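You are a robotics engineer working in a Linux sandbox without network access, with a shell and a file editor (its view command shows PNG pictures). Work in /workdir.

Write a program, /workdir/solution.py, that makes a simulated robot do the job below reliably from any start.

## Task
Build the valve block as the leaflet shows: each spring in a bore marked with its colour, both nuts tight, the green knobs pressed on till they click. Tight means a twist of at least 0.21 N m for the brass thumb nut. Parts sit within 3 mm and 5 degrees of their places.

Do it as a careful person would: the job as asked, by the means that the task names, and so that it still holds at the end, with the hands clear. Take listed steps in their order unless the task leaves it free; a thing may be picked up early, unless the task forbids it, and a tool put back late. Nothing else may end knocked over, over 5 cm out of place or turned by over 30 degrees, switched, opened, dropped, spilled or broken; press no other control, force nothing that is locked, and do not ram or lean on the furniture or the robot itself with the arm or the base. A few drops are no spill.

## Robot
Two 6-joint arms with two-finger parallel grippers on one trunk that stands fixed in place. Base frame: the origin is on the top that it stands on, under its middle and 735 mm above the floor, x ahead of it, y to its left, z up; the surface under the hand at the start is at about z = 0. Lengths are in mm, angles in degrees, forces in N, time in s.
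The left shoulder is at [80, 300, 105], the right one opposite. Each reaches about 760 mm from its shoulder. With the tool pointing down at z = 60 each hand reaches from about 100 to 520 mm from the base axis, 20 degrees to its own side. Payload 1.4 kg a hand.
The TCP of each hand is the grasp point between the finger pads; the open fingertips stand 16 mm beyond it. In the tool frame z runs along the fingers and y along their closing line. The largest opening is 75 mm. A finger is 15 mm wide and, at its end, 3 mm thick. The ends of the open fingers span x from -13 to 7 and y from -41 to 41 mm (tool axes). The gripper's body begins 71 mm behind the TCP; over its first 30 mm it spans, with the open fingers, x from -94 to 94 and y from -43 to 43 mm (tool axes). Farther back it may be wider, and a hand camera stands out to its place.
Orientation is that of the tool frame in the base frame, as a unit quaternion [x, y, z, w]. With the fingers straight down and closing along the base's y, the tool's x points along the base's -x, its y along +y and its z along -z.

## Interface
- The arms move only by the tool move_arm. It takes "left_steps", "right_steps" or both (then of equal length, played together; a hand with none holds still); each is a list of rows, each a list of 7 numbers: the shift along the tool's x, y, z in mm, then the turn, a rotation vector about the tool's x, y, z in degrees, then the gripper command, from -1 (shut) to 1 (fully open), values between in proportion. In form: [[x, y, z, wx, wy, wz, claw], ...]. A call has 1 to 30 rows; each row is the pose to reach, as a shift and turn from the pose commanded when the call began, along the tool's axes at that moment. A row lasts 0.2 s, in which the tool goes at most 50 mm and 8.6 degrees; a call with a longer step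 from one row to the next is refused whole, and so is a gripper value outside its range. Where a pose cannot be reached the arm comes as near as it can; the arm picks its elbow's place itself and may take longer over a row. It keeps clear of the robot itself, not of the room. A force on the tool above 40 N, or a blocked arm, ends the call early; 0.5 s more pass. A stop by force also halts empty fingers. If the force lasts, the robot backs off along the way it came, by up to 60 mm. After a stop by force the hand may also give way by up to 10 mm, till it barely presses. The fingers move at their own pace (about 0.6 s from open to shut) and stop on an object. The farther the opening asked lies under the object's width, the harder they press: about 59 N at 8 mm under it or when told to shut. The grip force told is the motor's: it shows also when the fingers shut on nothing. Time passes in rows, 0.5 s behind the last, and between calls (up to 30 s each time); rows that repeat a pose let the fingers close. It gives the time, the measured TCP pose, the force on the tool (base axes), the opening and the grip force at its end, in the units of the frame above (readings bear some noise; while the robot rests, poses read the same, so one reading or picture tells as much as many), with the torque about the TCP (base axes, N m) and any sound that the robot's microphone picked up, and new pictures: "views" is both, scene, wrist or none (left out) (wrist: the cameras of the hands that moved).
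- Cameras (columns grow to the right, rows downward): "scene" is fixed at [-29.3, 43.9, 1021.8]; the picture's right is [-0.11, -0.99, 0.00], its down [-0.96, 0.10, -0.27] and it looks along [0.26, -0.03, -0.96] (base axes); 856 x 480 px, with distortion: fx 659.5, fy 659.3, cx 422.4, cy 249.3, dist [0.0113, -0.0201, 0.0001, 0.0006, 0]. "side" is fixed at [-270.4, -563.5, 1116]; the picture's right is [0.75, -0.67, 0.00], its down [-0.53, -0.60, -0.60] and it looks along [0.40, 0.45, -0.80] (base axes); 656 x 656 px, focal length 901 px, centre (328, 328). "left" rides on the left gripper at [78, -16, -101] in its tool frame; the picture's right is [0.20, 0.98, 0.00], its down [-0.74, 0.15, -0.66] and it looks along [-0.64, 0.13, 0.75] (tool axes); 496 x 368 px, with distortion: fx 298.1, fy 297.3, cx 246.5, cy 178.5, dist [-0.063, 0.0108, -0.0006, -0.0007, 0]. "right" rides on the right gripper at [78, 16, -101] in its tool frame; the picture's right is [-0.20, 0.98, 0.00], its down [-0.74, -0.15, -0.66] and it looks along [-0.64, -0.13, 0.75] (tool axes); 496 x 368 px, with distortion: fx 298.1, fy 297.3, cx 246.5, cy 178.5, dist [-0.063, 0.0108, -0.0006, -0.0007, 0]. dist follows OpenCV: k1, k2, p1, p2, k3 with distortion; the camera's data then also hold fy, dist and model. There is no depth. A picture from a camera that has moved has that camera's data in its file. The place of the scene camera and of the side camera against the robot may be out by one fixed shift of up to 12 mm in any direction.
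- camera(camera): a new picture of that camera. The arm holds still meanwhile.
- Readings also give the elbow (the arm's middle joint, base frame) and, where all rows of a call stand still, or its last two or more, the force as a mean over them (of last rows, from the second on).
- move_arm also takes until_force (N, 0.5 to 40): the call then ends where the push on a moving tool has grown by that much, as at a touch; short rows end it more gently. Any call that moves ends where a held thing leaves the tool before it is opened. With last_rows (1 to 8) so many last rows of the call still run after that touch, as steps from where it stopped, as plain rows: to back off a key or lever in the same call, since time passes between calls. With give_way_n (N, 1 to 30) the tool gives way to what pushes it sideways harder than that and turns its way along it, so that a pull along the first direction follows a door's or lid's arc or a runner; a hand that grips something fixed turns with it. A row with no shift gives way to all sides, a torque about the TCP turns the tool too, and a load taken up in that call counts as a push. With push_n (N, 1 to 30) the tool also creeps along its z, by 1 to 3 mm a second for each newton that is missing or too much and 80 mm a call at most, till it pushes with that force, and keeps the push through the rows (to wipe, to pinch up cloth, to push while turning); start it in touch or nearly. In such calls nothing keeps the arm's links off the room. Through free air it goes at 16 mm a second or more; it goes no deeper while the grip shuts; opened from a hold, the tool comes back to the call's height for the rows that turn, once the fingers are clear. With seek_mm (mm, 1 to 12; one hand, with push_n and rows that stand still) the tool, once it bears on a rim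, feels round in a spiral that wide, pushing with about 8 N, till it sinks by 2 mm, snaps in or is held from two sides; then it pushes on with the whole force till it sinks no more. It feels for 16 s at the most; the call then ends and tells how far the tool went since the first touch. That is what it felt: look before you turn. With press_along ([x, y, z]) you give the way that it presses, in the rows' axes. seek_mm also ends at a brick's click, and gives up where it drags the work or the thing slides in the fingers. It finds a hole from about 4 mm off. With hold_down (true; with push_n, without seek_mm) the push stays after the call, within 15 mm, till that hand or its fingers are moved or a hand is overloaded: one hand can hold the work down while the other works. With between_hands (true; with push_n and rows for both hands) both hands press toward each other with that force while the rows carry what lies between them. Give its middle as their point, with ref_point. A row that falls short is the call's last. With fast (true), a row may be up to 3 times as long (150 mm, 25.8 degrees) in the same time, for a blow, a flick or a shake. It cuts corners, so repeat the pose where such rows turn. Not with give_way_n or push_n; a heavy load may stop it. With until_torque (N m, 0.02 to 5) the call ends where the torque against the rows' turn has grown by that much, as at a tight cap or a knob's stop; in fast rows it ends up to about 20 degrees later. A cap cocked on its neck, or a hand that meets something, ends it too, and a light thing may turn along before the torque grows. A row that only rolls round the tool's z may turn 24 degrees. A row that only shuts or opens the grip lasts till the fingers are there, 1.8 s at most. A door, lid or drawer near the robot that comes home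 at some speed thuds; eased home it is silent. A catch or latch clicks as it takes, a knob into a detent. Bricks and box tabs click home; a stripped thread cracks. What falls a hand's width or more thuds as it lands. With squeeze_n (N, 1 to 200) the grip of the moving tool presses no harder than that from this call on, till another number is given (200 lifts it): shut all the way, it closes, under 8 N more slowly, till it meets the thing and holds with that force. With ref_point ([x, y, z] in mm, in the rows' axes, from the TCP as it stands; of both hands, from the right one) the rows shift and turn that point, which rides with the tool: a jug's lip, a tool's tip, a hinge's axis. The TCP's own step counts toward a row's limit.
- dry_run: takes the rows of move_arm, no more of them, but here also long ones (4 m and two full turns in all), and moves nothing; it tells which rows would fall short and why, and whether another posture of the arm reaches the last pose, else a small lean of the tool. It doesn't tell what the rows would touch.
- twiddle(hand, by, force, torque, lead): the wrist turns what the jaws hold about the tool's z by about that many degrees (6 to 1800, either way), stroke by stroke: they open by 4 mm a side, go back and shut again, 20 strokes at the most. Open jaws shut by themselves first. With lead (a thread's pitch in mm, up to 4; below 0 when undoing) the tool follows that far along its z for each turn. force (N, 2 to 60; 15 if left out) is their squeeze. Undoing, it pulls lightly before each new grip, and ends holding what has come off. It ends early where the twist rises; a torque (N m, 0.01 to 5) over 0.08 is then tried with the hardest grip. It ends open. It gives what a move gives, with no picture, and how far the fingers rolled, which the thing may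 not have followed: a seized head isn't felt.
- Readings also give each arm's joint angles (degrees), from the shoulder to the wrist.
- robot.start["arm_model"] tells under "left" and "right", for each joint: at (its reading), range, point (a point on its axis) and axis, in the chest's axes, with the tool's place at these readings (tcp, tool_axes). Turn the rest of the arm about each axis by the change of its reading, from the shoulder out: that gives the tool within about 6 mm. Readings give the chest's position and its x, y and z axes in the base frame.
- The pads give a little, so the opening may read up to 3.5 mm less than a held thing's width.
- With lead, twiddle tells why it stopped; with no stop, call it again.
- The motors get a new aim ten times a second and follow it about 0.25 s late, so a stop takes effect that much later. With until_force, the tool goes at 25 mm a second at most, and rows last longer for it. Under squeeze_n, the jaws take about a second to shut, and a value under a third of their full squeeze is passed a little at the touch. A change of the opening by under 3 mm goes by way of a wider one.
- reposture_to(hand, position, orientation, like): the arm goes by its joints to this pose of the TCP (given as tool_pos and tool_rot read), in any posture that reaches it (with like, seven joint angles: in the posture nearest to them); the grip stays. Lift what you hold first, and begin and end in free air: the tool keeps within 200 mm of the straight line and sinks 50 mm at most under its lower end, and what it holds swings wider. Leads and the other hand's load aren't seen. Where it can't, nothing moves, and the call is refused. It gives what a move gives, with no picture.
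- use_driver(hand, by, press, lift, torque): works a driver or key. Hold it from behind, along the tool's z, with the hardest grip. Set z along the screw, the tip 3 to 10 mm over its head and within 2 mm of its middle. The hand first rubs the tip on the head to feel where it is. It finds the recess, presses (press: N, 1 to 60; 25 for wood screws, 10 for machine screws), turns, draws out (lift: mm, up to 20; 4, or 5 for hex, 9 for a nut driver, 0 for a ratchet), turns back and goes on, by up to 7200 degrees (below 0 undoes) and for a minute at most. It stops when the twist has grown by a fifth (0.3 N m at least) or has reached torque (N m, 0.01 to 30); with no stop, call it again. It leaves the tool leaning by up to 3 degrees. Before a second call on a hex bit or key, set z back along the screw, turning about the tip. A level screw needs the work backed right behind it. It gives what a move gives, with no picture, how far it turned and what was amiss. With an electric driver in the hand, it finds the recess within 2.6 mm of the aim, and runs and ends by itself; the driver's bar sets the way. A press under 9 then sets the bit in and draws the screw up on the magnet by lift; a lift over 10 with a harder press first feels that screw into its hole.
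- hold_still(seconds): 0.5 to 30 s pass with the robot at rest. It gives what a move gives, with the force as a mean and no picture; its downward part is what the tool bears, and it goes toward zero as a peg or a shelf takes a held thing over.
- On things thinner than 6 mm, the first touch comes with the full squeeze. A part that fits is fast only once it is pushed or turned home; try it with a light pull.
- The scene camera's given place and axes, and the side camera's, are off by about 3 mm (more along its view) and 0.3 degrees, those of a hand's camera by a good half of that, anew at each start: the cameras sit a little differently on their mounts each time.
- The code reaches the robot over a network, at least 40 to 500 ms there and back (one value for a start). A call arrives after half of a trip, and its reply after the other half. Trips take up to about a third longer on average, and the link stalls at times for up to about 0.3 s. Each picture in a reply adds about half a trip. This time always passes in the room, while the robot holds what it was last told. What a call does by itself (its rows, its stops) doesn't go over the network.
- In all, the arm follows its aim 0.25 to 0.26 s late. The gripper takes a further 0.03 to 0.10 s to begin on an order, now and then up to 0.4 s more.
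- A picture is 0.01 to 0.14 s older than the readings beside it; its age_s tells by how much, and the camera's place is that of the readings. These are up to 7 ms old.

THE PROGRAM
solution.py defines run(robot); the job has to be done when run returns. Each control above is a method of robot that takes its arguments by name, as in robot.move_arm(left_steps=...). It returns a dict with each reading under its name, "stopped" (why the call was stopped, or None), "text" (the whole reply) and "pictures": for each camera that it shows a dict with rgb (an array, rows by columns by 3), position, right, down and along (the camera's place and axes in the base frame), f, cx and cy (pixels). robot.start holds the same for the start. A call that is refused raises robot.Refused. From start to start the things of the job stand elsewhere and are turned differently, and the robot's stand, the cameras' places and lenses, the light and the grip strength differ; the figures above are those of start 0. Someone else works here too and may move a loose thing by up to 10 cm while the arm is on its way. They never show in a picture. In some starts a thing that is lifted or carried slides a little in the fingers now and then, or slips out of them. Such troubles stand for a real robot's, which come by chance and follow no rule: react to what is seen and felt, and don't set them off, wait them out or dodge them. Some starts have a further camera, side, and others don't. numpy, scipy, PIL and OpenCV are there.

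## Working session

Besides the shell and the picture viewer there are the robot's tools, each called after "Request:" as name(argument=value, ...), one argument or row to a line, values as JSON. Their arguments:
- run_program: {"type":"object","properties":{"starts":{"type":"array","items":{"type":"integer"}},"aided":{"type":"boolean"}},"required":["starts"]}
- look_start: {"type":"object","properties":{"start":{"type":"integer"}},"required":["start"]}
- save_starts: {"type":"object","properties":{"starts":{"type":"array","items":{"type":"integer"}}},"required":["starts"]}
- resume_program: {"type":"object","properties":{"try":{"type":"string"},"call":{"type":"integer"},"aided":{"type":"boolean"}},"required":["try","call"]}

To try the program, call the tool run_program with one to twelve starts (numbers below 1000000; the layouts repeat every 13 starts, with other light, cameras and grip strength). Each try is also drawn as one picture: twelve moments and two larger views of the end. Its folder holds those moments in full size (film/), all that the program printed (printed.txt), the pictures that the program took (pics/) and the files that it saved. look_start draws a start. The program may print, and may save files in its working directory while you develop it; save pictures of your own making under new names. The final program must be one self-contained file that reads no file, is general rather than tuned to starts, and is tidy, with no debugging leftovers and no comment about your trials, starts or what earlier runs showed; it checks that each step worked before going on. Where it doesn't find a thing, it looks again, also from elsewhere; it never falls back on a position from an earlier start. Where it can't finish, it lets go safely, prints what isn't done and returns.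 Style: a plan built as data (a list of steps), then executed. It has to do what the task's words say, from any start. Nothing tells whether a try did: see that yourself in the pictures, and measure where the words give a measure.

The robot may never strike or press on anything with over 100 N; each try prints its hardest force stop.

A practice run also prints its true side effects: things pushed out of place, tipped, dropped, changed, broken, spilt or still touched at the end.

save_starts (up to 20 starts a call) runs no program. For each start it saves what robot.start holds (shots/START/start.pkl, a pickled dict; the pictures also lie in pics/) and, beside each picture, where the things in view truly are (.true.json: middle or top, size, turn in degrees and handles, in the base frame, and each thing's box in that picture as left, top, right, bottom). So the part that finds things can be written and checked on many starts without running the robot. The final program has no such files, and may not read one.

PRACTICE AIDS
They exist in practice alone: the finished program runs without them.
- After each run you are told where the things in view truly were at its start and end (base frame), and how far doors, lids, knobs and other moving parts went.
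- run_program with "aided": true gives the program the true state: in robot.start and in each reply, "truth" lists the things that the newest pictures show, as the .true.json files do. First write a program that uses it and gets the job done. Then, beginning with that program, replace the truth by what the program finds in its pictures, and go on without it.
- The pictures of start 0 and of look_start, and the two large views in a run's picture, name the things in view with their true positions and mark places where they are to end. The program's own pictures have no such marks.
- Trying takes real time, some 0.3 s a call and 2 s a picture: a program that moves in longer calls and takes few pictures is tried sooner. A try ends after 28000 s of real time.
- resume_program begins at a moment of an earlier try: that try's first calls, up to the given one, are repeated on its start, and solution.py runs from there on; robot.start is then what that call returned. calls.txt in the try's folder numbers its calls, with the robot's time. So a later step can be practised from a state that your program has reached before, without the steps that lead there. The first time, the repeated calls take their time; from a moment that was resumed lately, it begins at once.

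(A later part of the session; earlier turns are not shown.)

```bash
cd /workdir && cat src/k_*.py exp/dev.py exp/common.py exp/e5.py exp/e6.py exp/e7.py exp/e8.py exp/e9.py
```

```text
# ---------------------------------------------------------------- picking and placing

PINCH = np.array([-0.5, 0.0, 12.0])
TIP_CORNERS = np.array([(6.0, 0.0, 16.0), (-7.0, 0.0, 16.0)])
PITCHES = np.radians([0, 8, -8, 16, 25, -16, 35, 45])
PECKS = [(0, 0, 0), (0, 0, 0), (1.2, 0, 0), (-1.2, 0, 0), (0, 1.0, 0.006), (0, -1.0, -0.006), (0, 0, 0.01), (0, 0, -0.01),
         (2.3, 0, 0), (-2.3, 0, 0), (1.2, 1.2, -0.006), (-1.2, -1.2, 0.006), (1.2, -1.2, 0), (-1.2, 1.2, 0), (3.4, 0, 0), (-3.4, 0, 0)]
YAWS = np.radians(np.arange(-180, 180, 10))


def grip_of(kind, pitch, along=0.0):
    """An upright part's pose in the tool frame, where the camera looks along the part's x."""
    R = rot_y(-pitch) @ DOWN
    height = kind.tips + ((PINCH - TIP_CORNERS) @ R[2]).max()
    return inv(frame(R, (along, 0, height) - R @ PINCH))


def turns_of(kind, pose):
    """The poses that look the same."""
    return [pose @ frame(rot_z(a)) for a in (YAWS if kind.steps else (0.0, math.pi))]


def gape(kind):
    return min(kind.width + 18.0, FULL_OPENING)


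class Handler:
    """Picks parts up and sets them down."""

    def __init__(self, scout):
        self.scout, self.bench, self.arms = scout, scout.bench, scout.arms

    def stance(self, arm, kind, pose, grip, rises, obstacles, width):
        """How good it is for the hand to hold a part at pose, coming straight down: 0 where it can't be done."""
        tool = pose @ inv(grip)
        postures = [arm.solve(shift(z=rise) @ tool, 0.04) for rise in rises]
        if any(q is None for q in postures):
            return 0.0
        balls = hand_balls(arm.hand, width)
        room = min(self.bench.room(arm, q, balls, obstacles) for q in postures)
        if room < 1.5:
            return 0.0
        ease = min(joint_margin(q - arm.offset) for q in postures)
        return min(room / 9, 1.0) * min(0.5 + ease / 0.3, 1.0) * (1 - 0.04 * abs(postures[0][5]) - 0.06 * abs(postures[0][4]))

    def rise_over(self, kind):
        return kind.height - kind.tips + 14.0

    def best_pick(self, arm, part, grip):
        obstacles, rise = self.bench.obstacles(arm, [part], alone=True), self.rise_over(part.kind)
        obstacles = near_solids(obstacles, part.middle, 500)
        return max(((self.stance(arm, part.kind, pose, grip, (0, rise / 2, max(rise, 25)), obstacles, gape(part.kind)), pose)
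                    for pose in turns_of(part.kind, part.pose)), key=lambda s: s[0])

    def best_place(self, arm, part, grip, place, rises):
        obstacles = near_solids(self.bench.obstacles(arm, [part], alone=True), place[:3, 3], 500)
        found = []
        for pose in turns_of(part.kind, place):
            across = abs(pose[:3, 0] @ self.bench.body.pose[:3, 1]) if part.kind.steps else 1.0
            found.append((self.stance(arm, part.kind, pose, grip, rises, obstacles, part.kind.width + 8) * (0.5 + 0.5 * across), pose))
        return max(found, key=lambda s: s[0])

    def plan_move(self, part, place, rises):
        """The best arm and grip for taking a part to a place: (merit, arm, grip, pose to pick at, pose to place at)."""
        best = (0.0,)
        for pitch in PITCHES:
            grip, liking = grip_of(part.kind, pitch), 1 - 0.6 * abs(pitch)
            for arm in filter(self.scout.calibrated, self.arms.values()):
                if liking > best[0]:
                    start, pick = self.best_pick(arm, part, grip)
                    if start * liking > best[0]:
                        end, put = self.best_place(arm, part, grip, place, rises)
                        best = max(best, (start * end * liking, arm, grip, pick, put), key=lambda s: s[0])
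        return best

    # ------------------------------------------------------------ seeing

    def sight(self, part, view, reach=25.0):
        """The fit of a part that stands within reach of where it was, or None."""
        kind, at = part.kind, part.pose[:2, 3]
        if kind.steps:
            hits = search([view], Grid(at - reach - 25, at + reach + 25, 1.0), part.pose[2, 3] + kind.height, kind.score, kind.radius)
            hits = sorted((h for h in hits if norm(h[1:] - at) < reach and h[0] > 0.3), key=lambda h: norm(h[1:] - at))
            starts = [frame(part.pose[:3, :3], (x, y, part.pose[2, 3])) for _, x, y in hits[:1]] + [part.pose]
            spread = (5, 5, 0.6, 0.005, 0.005, 0.001)
        else:
            starts = [part.pose @ shift(x, y) for x in (0, -6, 6) for y in (0, -6, 6)]
            spread = (10, 10, 3, 0.04, 0.04, 0.1)
        fit = max((fit_outline(view, kind.outline, start, spread, (7, 4, 2.5, 2)) for start in starts), key=lambda f: f.count)
        print("  sight", kind.name, round(fit.share, 2), fit.count, gap(part.pose, fit.pose)[:3], np.degrees(gap(part.pose, fit.pose)[3:]))  #dev
        return fit if fit.share > 0.4 and fit.count >= 20 else None

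    def check_grip(self, arm, view, loose=1.0):
        """Corrects where the held part lies in the fingers."""
        kind, tool = arm.held.kind, arm.pose
        view = view.masked(gripper_mask(view, arm.mount, arm.width, 0, 0.0 if kind.steps else -45.0))
        spread = np.array((1.0, 0.25, 0.6, 0.003, 0.008, 0.002)) * loose
        R = np.kron(np.eye(2), tool[:3, :3])
        outline = whole_spool_outline if kind.name == "spool" else kind.outline
        fit = fit_outline(view, outline, tool @ arm.grip, R * spread ** 2 @ R.T, (6, 4, 2.5, 2))
        d = gap(arm.grip, inv(tool) @ fit.pose)  #dev
        print("  grip", round(fit.share, 2), fit.count, d[:3], np.degrees(d[3:]), "w", arm.width)  #dev
        if fit.share > 0.4:
            arm.grip = inv(tool) @ fit.pose

    def body_in(self, view):
        """The body's pose as this picture has it."""
        body = self.bench.body
        covered = any(not part.kind.steps and part.seat is not None for part in self.bench.parts)
        fit = fit_outline(view, body_outline(body.colours, covered), body.pose, (1.5, 1.5, 1.0, 0.005, 0.005, 0.006))
        d = gap(body.pose, fit.pose)  #dev
        print("  body", round(fit.share, 2), fit.count, d[:3], np.degrees(d[3:]))  #dev
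        return fit.pose if fit.count > 30 else body.pose

    # ------------------------------------------------------------ doing

    def pick(self, arm, part, grip, pose):
        kind = part.kind
        rise = shift(z=self.rise_over(kind))
        part.pose, arm.opening = pose, gape(kind)
        view = self.scout.go(arm, arm.solve(rise @ pose @ inv(grip)), look=True)
        fit = self.sight(part, view)
        if fit is None:
            raise Trouble("the %s is not where it was" % kind.name)
        part.pose = fit.pose
        tool = part.pose @ inv(grip)
        arm.reach(rise @ tool, tool)
        arm.centre(tool, PINCH, within=1.0)
        print("  down miss", gap(arm.pose, tool)[:3], np.degrees(gap(arm.pose, tool)[3:]))  #dev
        arm.grasp(kind.squeeze)
        print("  width", arm.width, arm.reply[arm.hand + "_grasp_force"], gap(arm.pose, tool)[:3])  #dev
        if abs(arm.width - kind.width + 1) > 3.5:
            raise Trouble("the fingers missed the %s" % kind.name)
        actual = inv(arm.pose) @ part.pose
        arm.held, arm.grip = part, frame(rot_y(gap(grip, actual)[4]) @ grip[:3, :3], actual[:3, 3] * (1, 0, 1))
        self.check_grip(arm, arm.follow(arm.line(shift(z=25) @ arm.pose, 8.0), look=True))

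    def foot(self, arm, seen):
        """Where the held part's foot is in the body's frame."""
        return (inv(seen) @ arm.pose @ arm.grip)[:3, 3]

    def enter(self, arm, seat, lead_in):
        """Brings the held part over its seat, a level frame on the body's top, and feels its foot lead_in deep past
        the rim. Gives the seat as the hand's camera has it."""
        kind, body = arm.held.kind, self.bench.body
        aside = shift(y=0.0 if kind.steps else self.side_step(arm, seat))
        view = self.scout.go(arm, arm.solve(body.pose @ seat @ aside @ shift(z=kind.mouth + 14) @ inv(arm.grip)), look=True)
        self.check_grip(arm, view)
        seen = self.body_in(view) @ seat
        if not kind.steps:
            arm.reach(seen @ shift(z=kind.mouth + 12) @ inv(arm.grip), step=12.0)
        for k, (x, y, turn) in enumerate(PECKS):
            def at(z):
                return seen @ frame(rot_z(0 if kind.steps else turn), (x, y, z)) @ inv(arm.grip)

            view = arm.reach(self.above(arm, at(kind.mouth - 0.5))[0], step=5.0, look=kind.steps is not None and k < 2)
            if view:
                self.check_grip(arm, view, 0.6)
                seen = self.body_in(view) @ seat
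            start, dip = self.above(arm, at(kind.mouth - 0.5))
            arm.centre(start, arm.grip[:3, 3], 0.0 if kind.steps else 100.0)
            path = [arm.q + dip / 2, arm.q + dip, arm.q + 1.3 * dip]
            print("  over miss", gap(arm.pose @ arm.grip, start @ arm.grip)[:3], np.degrees(gap(arm.pose, start)[5]))  #dev
            arm.follow(path + arm.line(at(kind.mouth - lead_in - 1), 2.5, arm.pose_at(path[-1])))
            foot = self.foot(arm, seen)
            print("  peck", k, foot, arm.reply[arm.hand + "_ft_force"])  #dev
            if foot[2] < kind.mouth - 0.55 * lead_in:
                return seen @ shift(*foot[:2])
            if k == 0 and kind.steps and abs(foot[2] - kind.mouth) < 4:
                ray = arm.grip[:3, 3] - arm.mount[:3, 3]
                arm.grip = shift(*ray * 0.7 * (kind.mouth - 0.4 - foot[2]) / (arm.pose[2, :3] @ ray)) @ arm.grip
            arm.follow(arm.line(shift(z=max(kind.mouth + 3 - foot[2], 2)) @ arm.pose, 5.0))
        raise Trouble("the %s would not go in" % kind.name)

    def above(self, arm, goal):
        """A pose a little above goal from which the shoulder alone lowers the tool to it, and that turn."""
        q = arm.solve(goal, 0.0)
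        if q is None:
            raise Trouble("the %s arm cannot reach its goal" % arm.hand)
        dip = np.eye(6)[1] * -3.5 / jacobian(arm.hand, q)[2, 1]
        return arm.pose_at(q - dip), dip

    def side_step(self, arm, seat):
        """How far to one side a plate is held so that the camera sees the body's flank past it."""
        pose = self.bench.body.pose @ seat
        obstacles, balls = self.bench.obstacles(arm, alone=True), arm.balls()
        for step in np.array([55, -55, 45, -45, 70, -70]) * np.sign(apply(inv(arm.grip), arm.mount[:3, 3])[1]):
            q = arm.solve(pose @ shift(0, step, arm.held.kind.mouth + 14) @ inv(arm.grip))
            if q is not None and self.bench.room(arm, q, balls, obstacles) > 8:
                return float(step)
        return 0.0

    def let_go(self, arm, wider=8.0):
        part = arm.held
        part.pose = arm.pose @ arm.grip
        arm.held = arm.grip = None
        arm.opening = min(arm.width + wider, FULL_OPENING)
        arm.follow([arm.q], rest=True)
import pickle, traceback, zlib
np.set_printoptions(precision=2,suppress=True,linewidth=170)
class Logged:
    def __init__(self,robot):
        self.robot=robot; self.start=robot.start; self.Refused=robot.Refused; self.n=0
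        self.f=open('log.pkl','wb'); self.put('start',{},robot.start)
    def put(self,name,kw,r):
        pickle.dump((name,kw,r),self.f); self.f.flush()
    def __getattr__(self,name):
        fn=getattr(self.robot,name)
        def call(**kw):
            r=fn(**kw); self.n+=1; self.put(name,kw,r); return r
        return call
def rough_parts(sc):
    b=sc.bench; V=sc.trusted_views(); G=Grid(*BENCH,2.); b.parts=[]
    for k in KINDS.values():
        if k.steps:
            for s,x,y in search(V,G,k.rest+k.height,k.score,k.radius)[:k.count]:
                if s>.4: b.parts.append(Part(k,shift(x,y,k.rest)))
    G=Grid(*BENCH,4.)
    for name,ch in (('gasket','orange'),('cover','steel')):
        t,n=mosaic(V,G,16,ch); im=t/(n+1e-3)
        im[distances(G.points(25).reshape(-1,3),b.body.solids()).reshape(G.shape)<5]=0
        s,x,y,yaw=search_plate(im,G); b.parts.append(Part(KINDS[name],frame(rot_z(yaw),(x,y,KINDS[name].rest))))
    b.chart(V)
def survey(robot):
    arms={h:Arm(robot,h) for h in HANDS}; b=Bench(arms); sc=Scout(b)
    sc.look_round()
    for v in sc.views: sc.note_body(v)
    sc.adjust(); rough_parts(sc)
    for a in list(arms.values())[::-1]:
        sc.study_body(a); sc.adjust()
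    rough_parts(sc)
    return sc
def save_state(sc,robot,tag):
    b=sc.bench
    arms={h:{k:v for k,v in a.__dict__.items() if k not in('robot','reply','held')} for h,a in sc.arms.items()}
    for h,a in sc.arms.items(): arms[h]['held']=b.parts.index(a.held) if a.held else None; arms[h]['cal']=sc.calibrated(a)
    st=dict(n=robot.n,arms=arms,body=(b.body.pose,b.body.colours),parts=[(p.kind.name,p.pose,p.seat) for p in b.parts],bare=b.bare,height=b.height)
    pickle.dump(st,open('state_%s.pkl'%tag,'wb')); print('[state',tag,'call',robot.n,']')
def load_state(robot,path):
    st=pickle.load(open(path,'rb')); arms={}
    for h,d in st['arms'].items():
        a=Arm.__new__(Arm); a.__dict__.update(d); a.robot=robot; arms[h]=a
        if robot is not None: a.take_readings(robot.start)
    b=Bench(arms); sc=Scout(b); b.body=Body(*st['body']); b.bare=st['bare']; b.height=st['height']
    levels=(np.arange(66)+.5)*5; b.field=(ndimage.distance_transform_edt(levels>b.height[...,None])-.5).astype(np.float32)*5
    for n,P,seat in st['parts']: b.parts.append(Part(KINDS[n],P)); b.parts[-1].seat=seat
    for a in arms.values(): a.held=None if a.held is None else b.parts[a.held]
    sc.calibrated=lambda a:a.cal
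    if robot is not None: robot.n=st['n']
    return sc
def fetch(h,name,x,depth):
    b=h.bench; K=KINDS[name]
    place=b.body.pose@shift(x,0,depth); rises=(0 if K.steps else 4,(K.mouth+14-depth)/2,K.mouth+14-depth)
    for attempt in range(3):
        plans=[(h.plan_move(p,place,rises),p) for p in b.parts if p.kind.name==name and p.seat is None]
        plan,p=max(plans,key=lambda s:s[0][0]); print(name,x,np.array([s[0][0] for s in plans]))
        _,arm,grip,pick,put=plan; print('  ',arm.hand,p.pose[:3,3],'pitch',round(np.degrees(tilt_of(grip))),'yaw',np.degrees([yaw_of(pick),yaw_of(put)]))
        try: h.pick(arm,p,grip,pick); break
        except Trouble as e:
            print(e); C=b.viewpoints(arm,p.middle,(280,),(0,15),25); v=sc_go(h,arm,min(C,key=lambda q:norm(q-arm.q)))
            at=p.pose[:2,3]; hits=search([v],Grid(at-140,at+140,2.),K.rest+K.height,K.score,K.radius)
            hits=[t for t in hits if all(o is p or norm(o.pose[:2,3]-t[1:])>15 for o in b.parts)]; print(hits[:2]); p.pose=shift(*hits[0][1:],K.rest)
    return arm,p,frame(rot_z(yaw_of(inv(b.body.pose)@put)),(x,0,0))
def sc_go(h,arm,q): return h.scout.go(arm,q,look=True)
def simple(h,name,k,foot,depth,lead):
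    b=h.bench; x=BORES[k] if KINDS[name].steps else 0
    arm,p,seat=fetch(h,name,x,depth); seen=h.enter(arm,seat,lead); g=arm.grip
    arm.follow(arm.line(seen@shift(z=depth)@inv(g),5.)); print('  deep',h.foot(arm,seen),arm.reply[arm.hand+'_ft_force'])
    h.let_go(arm); p.seat=k; p.pose=b.body.pose@shift(x,0,foot)
    v=arm.follow(arm.line(shift(z=30)@arm.pose,10),look=True)
    if not p.kind.steps:
        f=fit_outline(v,p.kind.outline,p.pose,(2,2,4,.03,.03,.01),(8,6,4,2.5,2)); print('  lies',f.share,gap(p.pose,f.pose)[:3],np.degrees(gap(p.pose,f.pose)[3:]))
def swing(h,arm,part,grip,seen,zs):
    b=h.bench; obst=near_solids(b.obstacles(arm,[part],alone=True),seen[:3,3],500); runs=[[]]; last=None
    base=shift(*seen[:3,3])
    for yaw in np.radians(np.arange(360,-360,-10)):
        qs=[arm.solve(base@frame(rot_z(yaw),(0,0,z))@inv(grip),0.04) for z in zs]
        ok=all(q is not None for q in qs) and b.room(arm,qs[0],hand_balls(arm.hand,36),obst)>2
        if ok: runs[-1].append(yaw)
        else: runs.append([])
    return max(runs,key=len)
def lag(arm): return np.degrees(inverse(arm.hand,arm.command)-arm.read)
def heard(arm):
    return [l for l in arm.reply['text'].split('\n') if not any(l.startswith(k) for k in ('time','left','right','chest'))]
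def run(robot):
    robot=Logged(robot); sc=survey(robot); b=sc.bench; save_state(sc,robot,'survey'); h=Handler(sc)
    names=[('liner',-42,-22,7)]*4+[(c+' spring',-42,-7,7) for c in b.body.colours]+[('spool',-23.5,-22,7)]*4
    for i,(name,foot,depth,lead) in enumerate(names):
        simple(h,name,i%4,foot,depth,lead)
        if i%4==3: save_state(sc,robot,name.split()[-1])
def closelook(h,p):
    b=h.bench
    arm=min(h.arms.values(),key=lambda a:norm(arm_base(a.hand)-p.middle))
    C=b.viewpoints(arm,p.middle,(230,),(0,15),25)
    C.sort(key=lambda q:abs(arm.pose_at(q)[:3,0]@p.pose[:3,0]))
    for q in C[:1]+[q for q in C if abs(arm.pose_at(q)[:3,0]@p.pose[:3,0])>.9][:1]:
        v=h.scout.go(arm,q,look=True); f=h.sight(p,v)
        if f: p.pose=f.pose
    print(p.kind.name,p.pose[:3,3],np.degrees([yaw_of(p.pose),tilt_of(p.pose)]))
def run(robot):
    robot=Logged(robot); sc=load_state(robot,'/workdir/runs/014_start2/state_spool.pkl'); b=sc.bench; h=Handler(sc)
    g=[p for p in b.parts if p.kind.name=='gasket'][0]; c=[p for p in b.parts if p.kind.name=='cover'][0]
    closelook(h,g); closelook(h,c)
    m=distances(b.grid.points(14).reshape(-1,3),g.solids()).reshape(b.grid.shape)<25
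    b.height[m]=0; levels=(np.arange(66)+.5)*5; b.field=(ndimage.distance_transform_edt(levels>b.height[...,None])-.5).astype(np.float32)*5
    save_state(sc,robot,'looked')
    simple(h,'gasket',0,0,3.5,8); save_state(sc,robot,'gasket')
    simple(h,'cover',0,2,2.5,14); save_state(sc,robot,'cover')
def run(robot):
    robot=Logged(robot); sc=load_state(robot,'/workdir/runs/017_start2/state_cover.pkl'); b=sc.bench; h=Handler(sc)
    K=KINDS['nut']; x=-100.; arm=sc.arms['right']
    p=min([p for p in b.parts if p.kind is K],key=lambda p:p.pose[0,3]); grip=grip_of(K,0.)
    seat=shift(x,0,0); Y=swing(h,arm,p,grip,b.body.pose@seat,(14,30,44)); print('swing',np.degrees([Y[0],Y[-1]]))
    m,pick=h.best_pick(arm,p,grip); h.pick(arm,p,grip,pick)
    at=lambda c,yaw,z: shift(*c)@frame(rot_z(yaw),(0,0,z))@inv(arm.grip if arm.held else grip)
    c=(b.body.pose@seat)[:3,3]
    v=sc.go(arm,arm.solve(at(c,Y[1],42)),look=True); h.check_grip(arm,v); c=(h.body_in(v)@seat)[:3,3]
    start,dip=h.above(arm,at(c,Y[1],29.5)); v=arm.reach(start,step=5.,look=True); arm.centre(start,arm.grip[:3,3])
    foot=lambda: (arm.pose@arm.grip)[:3,3]-c
    print('over',foot()); save_state(sc,robot,'over')
    for z in (28,26,23,20):
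        v=arm.follow(arm.line(at(c,Y[1],z),2.5)); print('down',z,foot(),arm.reply['right_ft_force'],arm.reply['text'][-200:] if z==20 else '')
        if foot()[2]>z+4: break
    arm.look(); save_state(sc,robot,'on')
    for k in range(3):
        z=foot()[2]; yaws=np.arange(Y[1],max(Y[-2],Y[1]-3.2),-.12)
        for part in np.array_split(yaws,3):
            arm.follow([arm.solve(at(c,y,z)) for y in part],push=3.); print('turn',round(np.degrees(part[-1])),foot(),lag(arm),arm.reply['right_ft_force'],arm.reply['right_torque'],arm.reply.get('sound'))
        z=foot()[2]; g=arm.grip
        arm.follow([arm.q],rest=True); arm.open(36); arm.look()
        arm.follow([arm.solve(at(c,y,z)) for y in yaws[::-1]],look=True); arm.grasp(40); print('regrip',arm.width,foot())
    print(arm.reply.keys(),arm.reply['text'])
def heard(arm):
    return [l for l in arm.reply['text'].split('\n') if not any(l.startswith(k) for k in ('time','left','right','chest'))]
def run(robot):
    robot=Logged(robot); sc=load_state(robot,'/workdir/runs/018_start2/state_on.pkl'); b=sc.bench; h=Handler(sc)
    K=KINDS['nut']; arm=sc.arms['right']; grip=arm.grip; p=arm.held
    at=lambda yaw,z: shift(*c)@frame(rot_z(yaw),(0,0,z))@inv(grip)
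    c=(b.body.pose@shift(-100,0,0))[:3,3]+(0.4,-.3,0)
    foot=lambda: (arm.pose@grip)[:3,3]-c
    yaws=np.radians(np.arange(150,-61,-7.)); z=20.2; tight=False
    for k in range(16):
        careful=z<15.5
        for part in np.array_split(yaws,10 if careful else 1):
            arm.follow([arm.solve(at(y,z-1.25*(yaws[0]-y)/6.283)) for y in part],push=2.)
            L=lag(arm)[5]
            if not careful or L<-1.1: print('turn',k,round(np.degrees(part[-1])),foot(),'lag',round(L,2),arm.reply['right_torque'],arm.reply['right_grasp_force'],heard(arm))
            if L<-1.6 and not tight: tight=True; save_state(sc,robot,'snug')
        z-=1.25*(yaws[0]-yaws[-1])/6.283
        arm.follow([arm.q],rest=True); arm.open(36)
        if tight: break
        arm.follow([arm.solve(at(y,z)) for y in yaws[::-1]],rest=True); arm.grasp(40 if k<5 else 20)
    for sq in (40,200):
        arm.follow([arm.solve(at(y,14.3)) for y in yaws[::-1]],rest=True); arm.grasp(sq); y=yaws[0]
        for k in range(12):
            y-=np.radians(1.5 if k<6 else 4); arm.follow([arm.solve(at(y,14.3))])
            print('tighten',sq,round(np.degrees(y),1),'at',round(np.degrees(yaw_of(arm.pose@grip)),2),'lag',lag(arm),arm.reply['right_torque'],arm.reply['right_grasp_force'],heard(arm))
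        arm.follow([arm.q],rest=True); arm.open(36); yaws=np.array([yaws[0],y])
def run(robot):
    robot=Logged(robot); sc=load_state(robot,'/workdir/runs/017_start2/state_cover.pkl'); b=sc.bench; h=Handler(sc)
    K=KINDS['knob']
    for k in (0,1):
        arm,p,seat=fetch(h,'knob',BORES[k],24); 
        try: seen=h.enter(arm,seat,4)
        except Trouble as e: print(e); return
        g=arm.grip; arm.look()
        for push in (2,4,6,8,11,14,17,20,24,28,32):
            z=h.foot(arm,seen)[2]
            arm.follow([arm.solve(seen@shift(z=z-.5)@inv(g))]*3,push=push)
            print('push',push,h.foot(arm,seen),arm.reply[arm.hand+'_ft_force'],heard(arm),[q for q in arm.reply if 'sound' in q or 'hear' in q])
            if heard(arm): break
        v=arm.look(); h.check_grip(arm,v,3.)
        arm.follow([arm.q]*2,push=push/2); arm.follow([arm.q]*2,push=2); print('eased',h.foot(arm,seen))
        h.let_go(arm); p.seat=k; p.pose=b.body.pose@shift(BORES[k],0,32)
        v=arm.follow(arm.line(shift(z=35)@arm.pose,10),look=True)
        f=fit_outline(v,K.outline,p.pose,(.3,.3,5,.003,.003,.001),(10,6,4,2.5,2)); print('lies',f.share,(inv(b.body.pose)@f.pose)[:3,3])
```

View /workdir/start0/pics/000_scene.png

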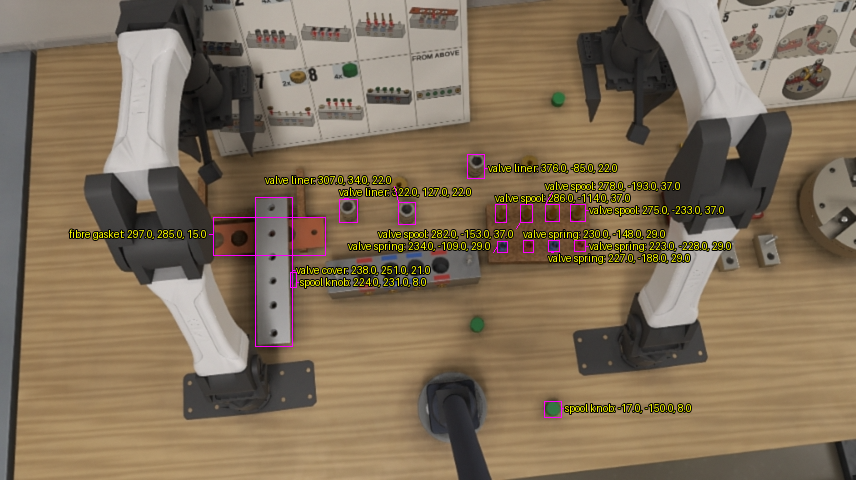

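```bash
cd /workdir && cat dv.py pv.py t4.py t6.py; ls runs sv; cat runs/019_start2/printed.txt | cut -c1-200 | tail -60
```

```text
from lib import *
import pickle,glob,os
from scipy.optimize import least_squares
np.set_printoptions(precision=2,suppress=True,linewidth=170)
def load(d):
    if isinstance(d,int): d=glob.glob(f'runs/{d:03d}_*')[0]
    out=[]
    with open(d+'/log.pkl','rb') as f:
        while True:
            try: out.append(pickle.load(f))
            except Exception: return out
class Fake:
    def __init__(s,start): s.start=start
def views_of(L):
    arms={h:Arm(Fake(L[0][2]),h) for h in HANDS}; V=[]
    for n,(name,kw,r) in enumerate(L):
        if 'left_tool_pos' in r:
            for a in arms.values(): a.take_readings(r)
        for h in HANDS:
            if n and h in r.get('pictures',{}):
                v=arms[h].view(r['pictures'][h]); v.n=n; v.width=arms[h].width; V.append(v)
    return arms,V
def sheet(ims,name='v/a.png',cols=4,scale=1):
    ims=[np.clip(i,0,255).astype(np.uint8) for i in ims]; ims=[cv2.cvtColor(i,cv2.COLOR_GRAY2RGB) if i.ndim==2 else i for i in ims]
    ims+=[ims[0]*0]*(-len(ims)%cols)
    W=np.vstack([np.hstack(ims[i:i+cols]) for i in range(0,len(ims),cols)])
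    if scale!=1: W=cv2.resize(W,None,fx=scale,fy=scale,interpolation=cv2.INTER_AREA if scale<1 else cv2.INTER_CUBIC)
    cv2.imwrite(name,W[...,::-1])
def label(im,t,at=(4,14),c=(255,255,0)):
    im=np.ascontiguousarray(np.clip(im,0,255).astype(np.uint8)); cv2.putText(im,str(t),at,0,.5,c,1); return im
def draw_outline(image, view, outline, F, colour=(255, 255, 0), zoom=1):
    shape = outline(apply(inv(F),view.pose[:3,3])) if callable(outline) else outline
    for part in shape.parts:
        for u in view.project(apply(F, part[0])):
            if np.abs(u).max() < 3000:
                cv2.circle(image, tuple(int(a) for a in (u + 0.5) * zoom), 1 if zoom > 1 else 0, colour, -1)
def ortho(V,x0,x1,y0,y1,z=0,res=1.0,how='median'):
    xs=np.arange(x1,x0,-res); ys=np.arange(y1,y0,-res); P=np.stack(list(np.meshgrid(xs,ys,indexing='ij'))+[np.full((len(xs),len(ys)),z)],-1)
    best=np.full(P.shape[:2],-1.); out=np.zeros(P.shape[:2]+(3,),np.float32)
    for v in V:
        uv=v.project(P); ok=v.sees(uv); sc=unit(v.pose[:3,3]-P)[...,2]*ok-(~ok)*5
        m=sc>best; out[m]=sample(v.rgb,uv[m]); best[m]=sc[m]
    return out
def replay(d,nsurvey=None):
    """calibrated scout from a log"""
    L=load(d); arms,V=views_of(L); b=Bench(arms); sc=Scout(b)
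    tags=pickle.load(open(d+'/tags.pkl','rb')) if os.path.exists(d+'/tags.pkl') else []
    sc.views=[v for v in V if (not tags or v.n<tags[0][0])][:nsurvey]
    for v in sc.views: sc.note_body(v)
    sc.adjust(); sc.adjust()
    for v in V:
        replace_view(v); v.free=gripper_mask(v,v.arm.mount,v.width)
    return L,sc,V,tags
def crop(v,p,half=50,zoom=3,im=None):
    u=v.project(np.asarray(p,float)); M=np.array([[zoom,0,(half-u[0])*zoom],[0,zoom,(half-u[1])*zoom]])
    return cv2.warpAffine(v.rgb if im is None else im,M,(int(2*half*zoom),)*2,flags=cv2.INTER_CUBIC)
def closeups():
    D=pickle.load(open('close.pkl','rb'))
    for s,k,P,v in D: v.rgb=v.rgb.astype(np.float32); v.free=v.free.astype(np.float32)
    return D
def residuals(v,o,F,reach=3):
    out=[]
    for part in o.parts:
        at,uv,n,w=match_edges(v,Outline([part]),inv(v.pose)@F,reach); m=w>.5
        if m.sum()<2: out.append(np.nan); continue
        P=apply(F,at[m]); out.append(np.median(((uv[m]-v.project(P))*n[m]).sum(1)*np.linalg.norm(P-v.pose[:3,3],axis=1)/298))
    return out
def track(d,first=0,last=999):
    """per call: commanded minus read joints (deg)"""
    L=load(d); cmd={h:read_pose(L[0][2],h) for h in HANDS}; arms={h:Arm(Fake(L[0][2]),h) for h in HANDS}; prev={h:arms[h].read for h in HANDS}
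    for n,(name,kw,r) in enumerate(L):
        if name=='reposture_to': cmd[kw['hand']]=frame(Rotation.from_quat(kw['orientation']).as_matrix(),kw['position'])
        if name!='move_arm': continue
        for h in HANDS:
            if h+'_steps' in kw:
                s=np.array(kw[h+'_steps'][-1]); cmd[h]=cmd[h]@frame(rot(np.radians(s[3:6])),s[:3]); arms[h].take_readings(r)
                q=inverse(h,cmd[h])
                if first<=n<=last: print(n,h[0],len(kw[h+'_steps']),'t%.1f'%r['time'],'moved',np.degrees(arms[h].read-prev[h]),'lag',np.degrees(q-arms[h].read),'w',r[h+'_width'],r['stopped'] or '')
                prev[h]=arms[h].read
def chart_image(b,zoom=3,x0=-130,x1=640,y0=-720,y1=720):
    H=b.height; im=np.zeros(H.shape+(3,),np.uint8); im[:]=(90,90,90); im[b.bare]=(200,180,140); im[H==20]=(150,80,40)
    m=(H>0)&(H!=20); im[m]=np.c_[np.clip(H[m]*2,0,255),0*H[m],np.full(m.sum(),120)]
    im=np.ascontiguousarray(cv2.resize(im,None,fx=zoom,fy=zoom,interpolation=cv2.INTER_NEAREST))
    px=lambda p:(int((p[1]-b.grid.low[1])/5*zoom+zoom/2),int((p[0]-b.grid.low[0])/5*zoom+zoom/2))
    C={'liner':(255,255,255),'red spring':(255,0,0),'blue spring':(0,0,255),'spool':(255,200,0),'nut':(255,255,0),'knob':(0,200,0),'gasket':(255,100,0),'cover':(0,255,255)}
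    for p in b.parts+[b.body]:
        k=getattr(p,'kind',None)
        if k and k.steps: cv2.circle(im,px(p.pose[:3,3]),int(k.radius/5*zoom),C[k.name],-1)
        else: cv2.polylines(im,[np.array([px(apply(p.pose,(x,y,0))) for x,y in((116,25),(116,-25),(-116,-25),(-116,25))])],True,C[k.name] if k else (0,0,0),2)
    a,c=px((x0,y0)),px((x1,y1)); return im[a[1]:c[1],a[0]:c[0]][::-1,::-1]
import json
def truth(s): return json.load(open(glob.glob(f'shots/{s%13}/pics/*scene*.true.json')[0]))['things']
def surveyed(d,nv=34):
    L=load(d); arms,V=views_of(L); b=Bench(arms); sc=Scout(b); sc.views=V[:nv]
    for v in sc.views: sc.note_body(v)
    sc.adjust(); return L,sc,V
from dv import *
import sys
L=load(sys.argv[1]); a,b=int(sys.argv[2]),int(sys.argv[3]); cols=int(sys.argv[4]) if len(sys.argv)>4 else 3
ims=[label(r['pictures'][k]['rgb'],n) for n,(nm,kw,r) in enumerate(L) if a<=n<=b and n for k in r.get('pictures',{})]
sheet(ims,cols=cols,scale=float(sys.argv[5]) if len(sys.argv)>5 else 1)
from dv import *
def loadsv(f):
    s,V,P,C=pickle.load(open(f,'rb'))
    for v in V: v.rgb=v.rgb.astype(np.float32); v.free=v.free.astype(np.float32)
    return s,V,P,C
if __name__=='__main__':
    s,V,P,C=loadsv('sv/009_start11.pkl'); print(len(V))
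    G=Grid((-200,-900),(720,900),2.); t,n=mosaic(V,G,0,'wood')
    im=ortho(V,-200,720,-900,900,0,1.3)
    N=cv2.resize(np.clip(n*40,0,255)[::-1,::-1],im.shape[1::-1]); W=cv2.resize(np.clip(t*80,0,255)[::-1,::-1],im.shape[1::-1])
    sheet([im,np.dstack([N,W,W])],cols=1)
from t4 import *
import sys,time
LEANS=[(z,0) for z in (0,15)]+[(232/2*math.sin(a)+lift,s*a) for a,lift in ((.07,0),(.15,0),(.25,0),(.38,0),(.12,8)) for s in (1,-1)]
def find_plate(b,V,kind,tint,body):
    G=Grid(*BENCH,4.); t,n=mosaic(V,G,16,tint); im=t/(n+1e-3)
    P=G.points(25); im[distances(P.reshape(-1,3),body.solids()).reshape(G.shape)<5]=0
    near=cv2.dilate(b.bare.astype(np.uint8),disc(45,5.))[b.grid.index(P)]; im*=near
    out=[]
    for s,x,y,yaw in search_plate(im,G):
        W=sorted([v for v in V if v.sees(v.project(np.array([x,y,10.])))],key=lambda v:norm(v.pose[:3,3]-(x,y,0)))[:6]
        if not W: continue
        fits=[fit_outline(W,kind.outline,frame(rot_z(yaw)@rot_y(a),(x,y,z)),(15,15,10,.15,.15,.1),(10,7,4,2.5,2)) for z,a in LEANS]
        f=max(fits,key=lambda f:f.count); out.append((f.share,f.count,s,f.pose,sum(g.count>.9*f.count for g in fits)))
    return out
for f in sorted(glob.glob('sv/*.pkl'))[int(sys.argv[1])::2]:
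    s,V,P,C=loadsv(f); b=Bench({}); b.map_wood(V); body=Body(P,C); t0=time.time()
    for name,tint in (('gasket','orange'),('cover','steel')):
        T=[t for t in truth(s) if name in t['name']][0]; k=KINDS[name]; R=find_plate(b,V,k,tint,body); R.sort(key=lambda r:-r[0])
        r=R[0]; print(f[3:-4],name,'share %.2f n %d score %.2f conv %d'%(r[0],r[1],r[2],r[4]),apply(r[3],(0,0,k.height/2))-T['centre'],'tilt %.1f'%np.degrees(tilt_of(r[3])),'z',T['centre'][2],'others',[round(q[0],2) for q in R[1:]],'%.0fs'%(time.time()-t0),flush=True)
runs:
002_start2
003_start2
004_start2
005_start2
007_start0
008_start1
008_start10
008_start11
008_start12
008_start2
008_start3
008_start4
008_start5
008_start6
008_start7
008_start8
008_start9
009_start0
009_start10
009_start11
009_start4
009_start5
009_start8
010_start11
010_start2
011_start2
011_start3
012_start2
012_start3
013_start11
013_start15
013_start2
014_start2
015_start2
016_start2
017_start2
018_start2
019_start2
020_start2

sv:
007_start0.pkl
008_start1.pkl
008_start10.pkl
008_start11.pkl
008_start12.pkl
008_start2.pkl
008_start3.pkl
008_start4.pkl
008_start5.pkl
008_start6.pkl
008_start7.pkl
008_start8.pkl
008_start9.pkl
009_start0.pkl
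009_start10.pkl
009_start11.pkl
009_start4.pkl
009_start5.pkl
009_start8.pkl
011_start2.pkl
011_start3.pkl
013_start15.pkl
turn 0 -60 [ 0.46 -0.02 19.5 ] lag -0.68 [-0.12, 0.13, 0.09] 33.2 []
turn 1 -60 [ 0.27  0.55 19.41] lag -0.46 [-0.1, 0.08, 0.08] 35.3 []
turn 2 -60 [ 0.17 -0.12 18.6 ] lag -1.06 [-0.11, -0.05, 0.09] 34.7 []
turn 3 -60 [ 0.44 -0.18 16.71] lag -0.79 [-0.1, 0.01, 0.05] 34.6 []
turn 4 -60 [ 0.26  0.05 16.71] lag -0.84 [-0.01, -0.1, 0.04] 34.4 []
turn 5 -60 [ 0.21 -0.09 16.01] lag -0.5 [-0.01, -0.03, 0.07] 35.1 []
turn 6 -60 [ 0.53 -0.31 15.6 ] lag -1.01 [0.0, -0.2, 0.06] 17.0 []
turn 10 66 [-0.42 -0.71 13.08] lag -1.68 [-0.01, 0.02, 0.24] 18.7 []
[state snug call 344 ]
turn 10 24 [ 0.85 -0.25 11.63] lag -1.41 [0.06, 0.03, 0.16] 19.9 []
turn 10 3 [ 1.3  -0.3  11.31] lag -1.87 [0.0, 0.02, 0.26] 17.9 []
turn 10 -39 [ 1.17 -0.94 10.55] lag -1.3 [0.03, 0.0, 0.14] 19.8 []
turn 10 -60 [ 0.59 -1.12 10.4 ] lag -1.62 [-0.05, 0.06, 0.2] 19.3 []
tighten 40 148.5 at 149.56 lag [-0.14  0.68 -1.03  0.35  0.14 -1.38] [0.03, 0.05, 0.18] 34.6 []
tighten 40 147.0 at 148.58 lag [-0.11  0.77 -1.13  0.41  0.25 -1.99] [-0.02, 0.03, 0.28] 34.5 []
tighten 40 145.5 at 147.38 lag [-0.14  0.7  -1.07  0.31  0.26 -2.17] [0.03, 0.02, 0.39] 35.4 []
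tighten 40 144.0 at 146.18 lag [ 0.01  0.69 -1.06  0.18  0.13 -2.77] [-0.12, 0.05, 0.27] 35.2 []
tighten 40 142.5 at 144.48 lag [-0.01  0.73 -1.07  0.03  0.07 -2.24] [0.25, -0.07, 0.34] 35.7 []
tighten 40 141.0 at 142.52 lag [-0.04  0.64 -1.02  0.06  0.09 -1.98] [0.17, -0.08, 0.36] 35.9 []
tighten 40 137.0 at 138.61 lag [-0.13  0.7  -1.01  0.11 -0.05 -1.91] [-0.05, 0.04, 0.25] 35.0 []
tighten 40 133.0 at 134.08 lag [-0.36  0.89 -1.18  0.37 -0.44 -1.42] [-0.11, 0.02, 0.14] 34.3 []
tighten 40 129.0 at 129.68 lag [-0.18  0.84 -1.14  0.53 -0.69 -1.2 ] [-0.05, 0.02, 0.08] 32.3 []
tighten 40 125.0 at 126.16 lag [-0.37  0.92 -1.24  0.62 -0.65 -1.49] [-0.06, 0.08, 0.18] 31.5 []
tighten 40 121.0 at 123.09 lag [-0.36  0.79 -1.11  0.34 -0.69 -2.43] [-0.03, 0.13, 0.34] 32.1 []
tighten 40 117.0 at 119.8 lag [-0.33  0.78 -1.13  0.19 -0.69 -3.18] [0.0, 0.15, 0.34] 33.6 []
tighten 200 148.5 at 149.45 lag [ 0.26  0.55 -0.8  -0.07  0.37 -1.48] [0.02, -0.02, 0.15] 58.4 []
tighten 200 147.0 at 149.22 lag [ 0.26  0.79 -1.05 -0.11  0.37 -2.74] [-0.13, 0.18, 0.29] 59.4 []
tighten 200 145.5 at 147.87 lag [ 0.28  0.68 -0.94 -0.19  0.32 -2.92] [0.0, 0.13, 0.42] 58.6 []
tighten 200 144.0 at 146.47 lag [ 0.23  0.75 -1.03 -0.41  0.38 -2.96] [0.02, 0.03, 0.42] 59.0 []
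tighten 200 142.5 at 145.25 lag [ 0.22  0.79 -1.05 -0.43  0.37 -3.25] [0.02, 0.01, 0.46] 58.8 []
tighten 200 141.0 at 144.05 lag [ 0.16  0.7  -0.97 -0.56  0.46 -3.49] [0.33, -0.2, 0.68] 59.3 []
tighten 200 137.0 at 140.98 lag [ 0.14  0.86 -1.16 -0.55  0.48 -4.38] [0.0, 0.08, 0.79] 59.4 []
tighten 200 133.0 at 137.84 lag [-0.01  0.99 -1.31 -0.57  0.59 -5.21] [-0.26, 0.3, 0.74] 59.1 []
tighten 200 129.0 at 133.86 lag [-0.29  1.01 -1.35 -0.56  0.63 -5.19] [-0.15, 0.19, 0.8] 59.3 []
tighten 200 125.0 at 129.39 lag [-0.52  0.98 -1.33 -0.49  0.66 -4.57] [-0.1, 0.18, 0.71] 59.1 []
tighten 200 121.0 at 124.84 lag [-0.72  0.89 -1.24 -0.44  0.68 -3.83] [-0.12, 0.17, 0.6] 59.0 []
tighten 200 117.0 at 120.08 lag [-0.53  0.64 -1.02 -0.65  0.68 -3.25] [-0.05, 0.09, 0.47] 58.8 []
```

```bash
cd /workdir && df -h . | tail -1 && du -sh runs/014_start2 runs/014_start2/* | head -20 && ls runs/014_start2/pics | head -12 && ls runs/014_start2/pics | wc -l && head -c 900 runs/014_start2/calls.txt && cat runs/020_start2/printed.txt | cut -c1-170 | head -50; du -sh runs
```

```text
/dev/vda        252G  3.9G   78G   5% /
90M	runs/014_start2
000_left.json
000_left.png
000_right.json
000_right.png
000_scene.json
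000_scene.png
000_side.json
000_side.png
007_left.json
007_left.png
009_left.json
009_left.png
214
1 1.8 s move_arm
2 6.2 s move_arm
3 8.0 s move_arm
4 12.4 s move_arm
5 17.6 s move_arm
6 20.4 s move_arm
7 23.2 s move_arm
8 25.8 s move_arm
9 28.4 s move_arm
10 30.9 s move_arm
11 33.3 s move_arm
12 38.3 s move_arm
13 41.0 s move_arm
14 43.8 s move_arm
15 46.5 s move_arm
16 52.3 s move_arm
17 55.3 s move_arm
18 58.1 s move_arm
19 61.1 s move_arm
20 64.1 s move_arm
21 67.2 s move_arm
22 72.6 s move_arm
23 75.2 s move_arm
24 78.0 s move_arm
25 80.5 s move_arm
26 83.3 s move_arm
27 85.9 s move_arm
28 88.3 s move_arm
29 93.3 s move_arm
30 96.0 s move_arm
31 98.8 s move_arm
32 101.6 s move_arm
33 107.2 s move_arm
34 110.0 s move_arm
35 112.8 s move_arm
36 115.7 s move_arm
37 118.7 s move_arm
38 121.9 s move_arm
39 135.5 s move_arm
40 141.8 s move_arm
41 143.4 s move_arm
42 148.3 s move_arm
43 151.1 s move_arm
44 153.9 s move_arm
45 157.2 s move_arm
46 160.0 s move_arm
47 167.2 s move_arm
48 knob -57.0 [0.97 0.95 0.96 0.97]
   right [ 386. -256.    0.] pitch 0 yaw [10.    0.06]
  sight knob 0.85 44 [-0.26  0.42 -0.38] [ 0.   -0.02 -0.  ]
  down miss [-0.89  0.3  -1.24] [-0.09  0.26  0.15]
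  width 20.9 46.7 [-0.89  0.3  -1.34]
  grip 0.93 26 [0.13 0.09 0.29] [ 0.   -0.01 -0.  ] w 20.9
  grip 0.93 26 [-0.04  0.05  0.11] [ 0.   -0.01 -0.  ] w 20.9
  body 1.0 92 [-0.01  0.51  0.18] [-0.    0.05  0.1 ]
  grip 0.97 28 [0.01 0.04 0.04] [ 0.   -0.01 -0.  ] w 20.9
  body 0.99 95 [-0.61  0.63  0.26] [-0.    0.06  0.19]
  over miss [-0.38  0.03  0.26] -0.025964554468061146
  peck 0 [ 0.36  0.34 37.04] [-0.1, 0.5, 0.3]
push 2 [ 0.23 -0.18 34.73] [-0.3, -0.8, 0.3] [] []
push 4 [ 0.28 -0.74 30.63] [0.2, -0.3, 1.3] [] []
push 6 [ 0.2  -0.22 28.63] [2.0, 2.0, 5.2] ['heard: snap'] ['heard']
  grip 1.0 29 [ 0.08  0.22 -0.13] [ 0.   -0.18 -0.  ] w 20.9
eased [-0.11  0.15 29.16]
lies 0.8653846153846154 [-57.01  -0.09  29.58]
knob -19.0 [0.75 0.75 0.76]
   right [332. -46.   0.] pitch 0 yaw [ 40.   130.06]
  sight knob 0.75 39 [-2.48  0.3  -0.24] [ 0.01 -0.01 -0.  ]
  down miss [-0.88 -0.13 -2.03] [0.02 0.12 0.11]
  width 20.9 46.8 [-1.18 -0.42 -1.83]
  grip 0.89 25 [0.07 0.   0.2 ] [ 0.   -0.01 -0.  ] w 20.9
  grip 0.38 11 [-0.21  0.12  0.08] [ 0.   -0.01 -0.  ] w 20.9
  body 0.0 0 [0. 0. 0.] [0. 0. 0.]
  grip 0.39 11 [0.04 0.04 0.05] [ 0.   -0.01 -0.  ] w 20.9
  body 0.0 0 [0. 0. 0.] [0. 0. 0.]
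  over miss [-0.42 -0.36  1.34] 0.2065911626436068
  peck 0 [ 0.35 -0.13 34.33] [1.9, 3.7, 1.4]
push 2 [ 0.61  1.09 31.43] [0.8, 1.3, 0.2] [] []
push 4 [ 0.67  0.4  29.34] [1.0, 2.3, 4.6] ['heard: snap'] ['heard']
  grip 0.52 15 [-0.11  0.23  0.89] [ 0.   -0.02 -0.  ] w 20.9
eased [ 0.6   0.74 28.65]
lies 0.7115384615384616 [-19.07   0.38  29.29]
1.6G	runs
```

```bash
cd /workdir && cat runs/017_start2/printed.txt | cut -c1-170 | head -50; sed -n 1,28p runs/014_start2/printed.txt | cut -c1-150
```

```text
  sight gasket 0.81 157 [-1.87 -1.37 -1.07] [-0.35 -0.49  1.79]
  sight gasket 0.89 112 [ 0.86  0.54 -1.38] [0.   0.21 0.06]
gasket [312.99 259.17  11.55] [94.85  0.45]
  sight cover 0.93 145 [ 4.93  0.63 -0.43] [ 0.32 -1.04  1.31]
  sight cover 0.93 81 [-0.45  0.73  0.4 ] [0.07 0.72 0.31]
cover [ 418.47 -102.64   -0.03] [103.62   0.52]
[state looked call 202 ]
gasket 0 [0.43]
   left [312.99 259.17  11.55] pitch 8 yaw [-85.15 -89.94]
  sight gasket 0.79 120 [ 0.54 -0.83 -0.39] [-0.49  0.27 -0.11]
  down miss [ 0.18  0.23 -0.01] [-0.12  0.2   0.36]
  width 49.1 22.2 [ 0.06 -0.02 -0.02]
  grip 0.76 110 [ 0.38 -0.11 -0.24] [-0.02  0.11 -0.12] w 49.1
  grip 0.77 111 [ 0.16 -0.01 -0.4 ] [-0.02  0.18 -0.08] w 49.1
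  body 0.6 45 [ 0.41 -2.14  0.12] [-0.22 -0.    0.53]
  over miss [ 0.13  0.58 -1.19] -0.04353957955076768
  peck 0 [-0.04  0.36 23.14] [0.9, -0.3, 0.9]
  deep [-0.09 -0.53  3.73] [0.4, 0.0, 1.1]
  lies 0.7083333333333334 [-0.18 -1.53 -0.39] [0.04 0.38 0.23]
[state gasket call 219 ]
cover 0 [0.75]
   right [ 418.47 -102.64   -0.03] pitch 8 yaw [103.62  90.06]
  sight cover 0.97 112 [-0.66 -0.05 -0.32] [-0.52 -0.05 -0.21]
  down miss [ 0.16  0.19 -1.8 ] [-0.19  0.13 -0.09]
  width 49.7 58.8 [-0.04  0.59 -1.8 ]
  grip 0.82 94 [-0.36  0.16  0.18] [-0.01 -0.27  0.03] w 49.7
  grip 0.74 85 [ 0.   -0.12 -0.04] [-0.04 -0.01 -0.03] w 49.7
  body 0.0 0 [0. 0. 0.] [0. 0. 0.]
  over miss [ 0.15 -0.56  2.8 ] 0.05253418686731465
  peck 0 [ 0.6  -0.87 26.45] [0.4, 1.5, -2.9]
  deep [-0.43  0.53  3.55] [-0.1, 0.5, -2.7]
  lies 0.7931034482758621 [-0.23  0.27  0.1 ] [ 0.1  -0.12  0.03]
[state cover call 234 ]
[state survey call 51 ]
liner -57.0 [0.62 0.53 0.64 0.53]
   right [194.  32.   0.] pitch 0 yaw [90.    0.06]
  sight liner 0.64 62 [-0.15  0.99 -0.08] [-0.03 -0.05  0.  ]
  down miss [ 0.41  0.29 -0.36] [ 0.04 -0.06  0.13]
  width 24.1 46.3 [ 0.31  0.29 -0.36]
  grip 0.52 44 [-0.55 -0.03 -0.03] [ 0.01 -0.    0.  ] w 24.1
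  grip 0.66 55 [ 0.11  0.07 -0.29] [ 0.02 -0.02  0.  ] w 24.1
  body 1.0 250 [-0.15  0.37  0.02] [0.01 0.06 0.02]
  grip 0.63 52 [ 0.07  0.02 -0.09] [0.   0.01 0.  ] w 24.1
  body 1.0 249 [-0.28  0.27  0.17] [0.07 0.04 0.07]
  over miss [ 0.19 -0.06  1.36] 0.05778299145701015
  peck 0 [-0.09  0.24 -7.05] [1.7, 1.5, 0.4]
  deep [  0.63   0.1  -21.54] [0.4, -0.2, -0.5]
liner -19.0 [0.61 0.53 0.53]
   right [320.  36.   0.] pitch 0 yaw [-20.     0.06]
  sight liner 0.79 77 [ 1.86 -0.3   0.04] [-0.    0.13  0.  ]
  down miss [ 0.04  0.3  -1.09] [-0.16  0.14  0.01]
  width 23.9 46.5 [ 0.44  0.2  -0.89]
  grip 0.69 58 [-1.23  0.17  0.04] [ 0.04 -0.07 -0.  ] w 23.9
  grip 0.64 54 [ 0.26  0.   -0.19] [-0.   -0.02  0.  ] w 23.9
  body 1.0 241 [0.09 0.29 0.32] [ 0.13  0.14 -0.02]
  grip 0.62 52 [ 0.03  0.01 -0.04] [0.   0.01 0.  ] w 23.9
  body 1.0 243 [0.14 0.17 0.28] [0.17 0.11 0.01]
  over miss [-0.64  0.23  1.16] 0.0023093353554083846
  peck 0 [ 0.07  0.23 -9.25] [0.4, 1.4, -1.0]
  deep [  0.61   0.02 -21.23] [1.2, 1.6, 0.4]
liner 19.0 [0.53 0.58]
```

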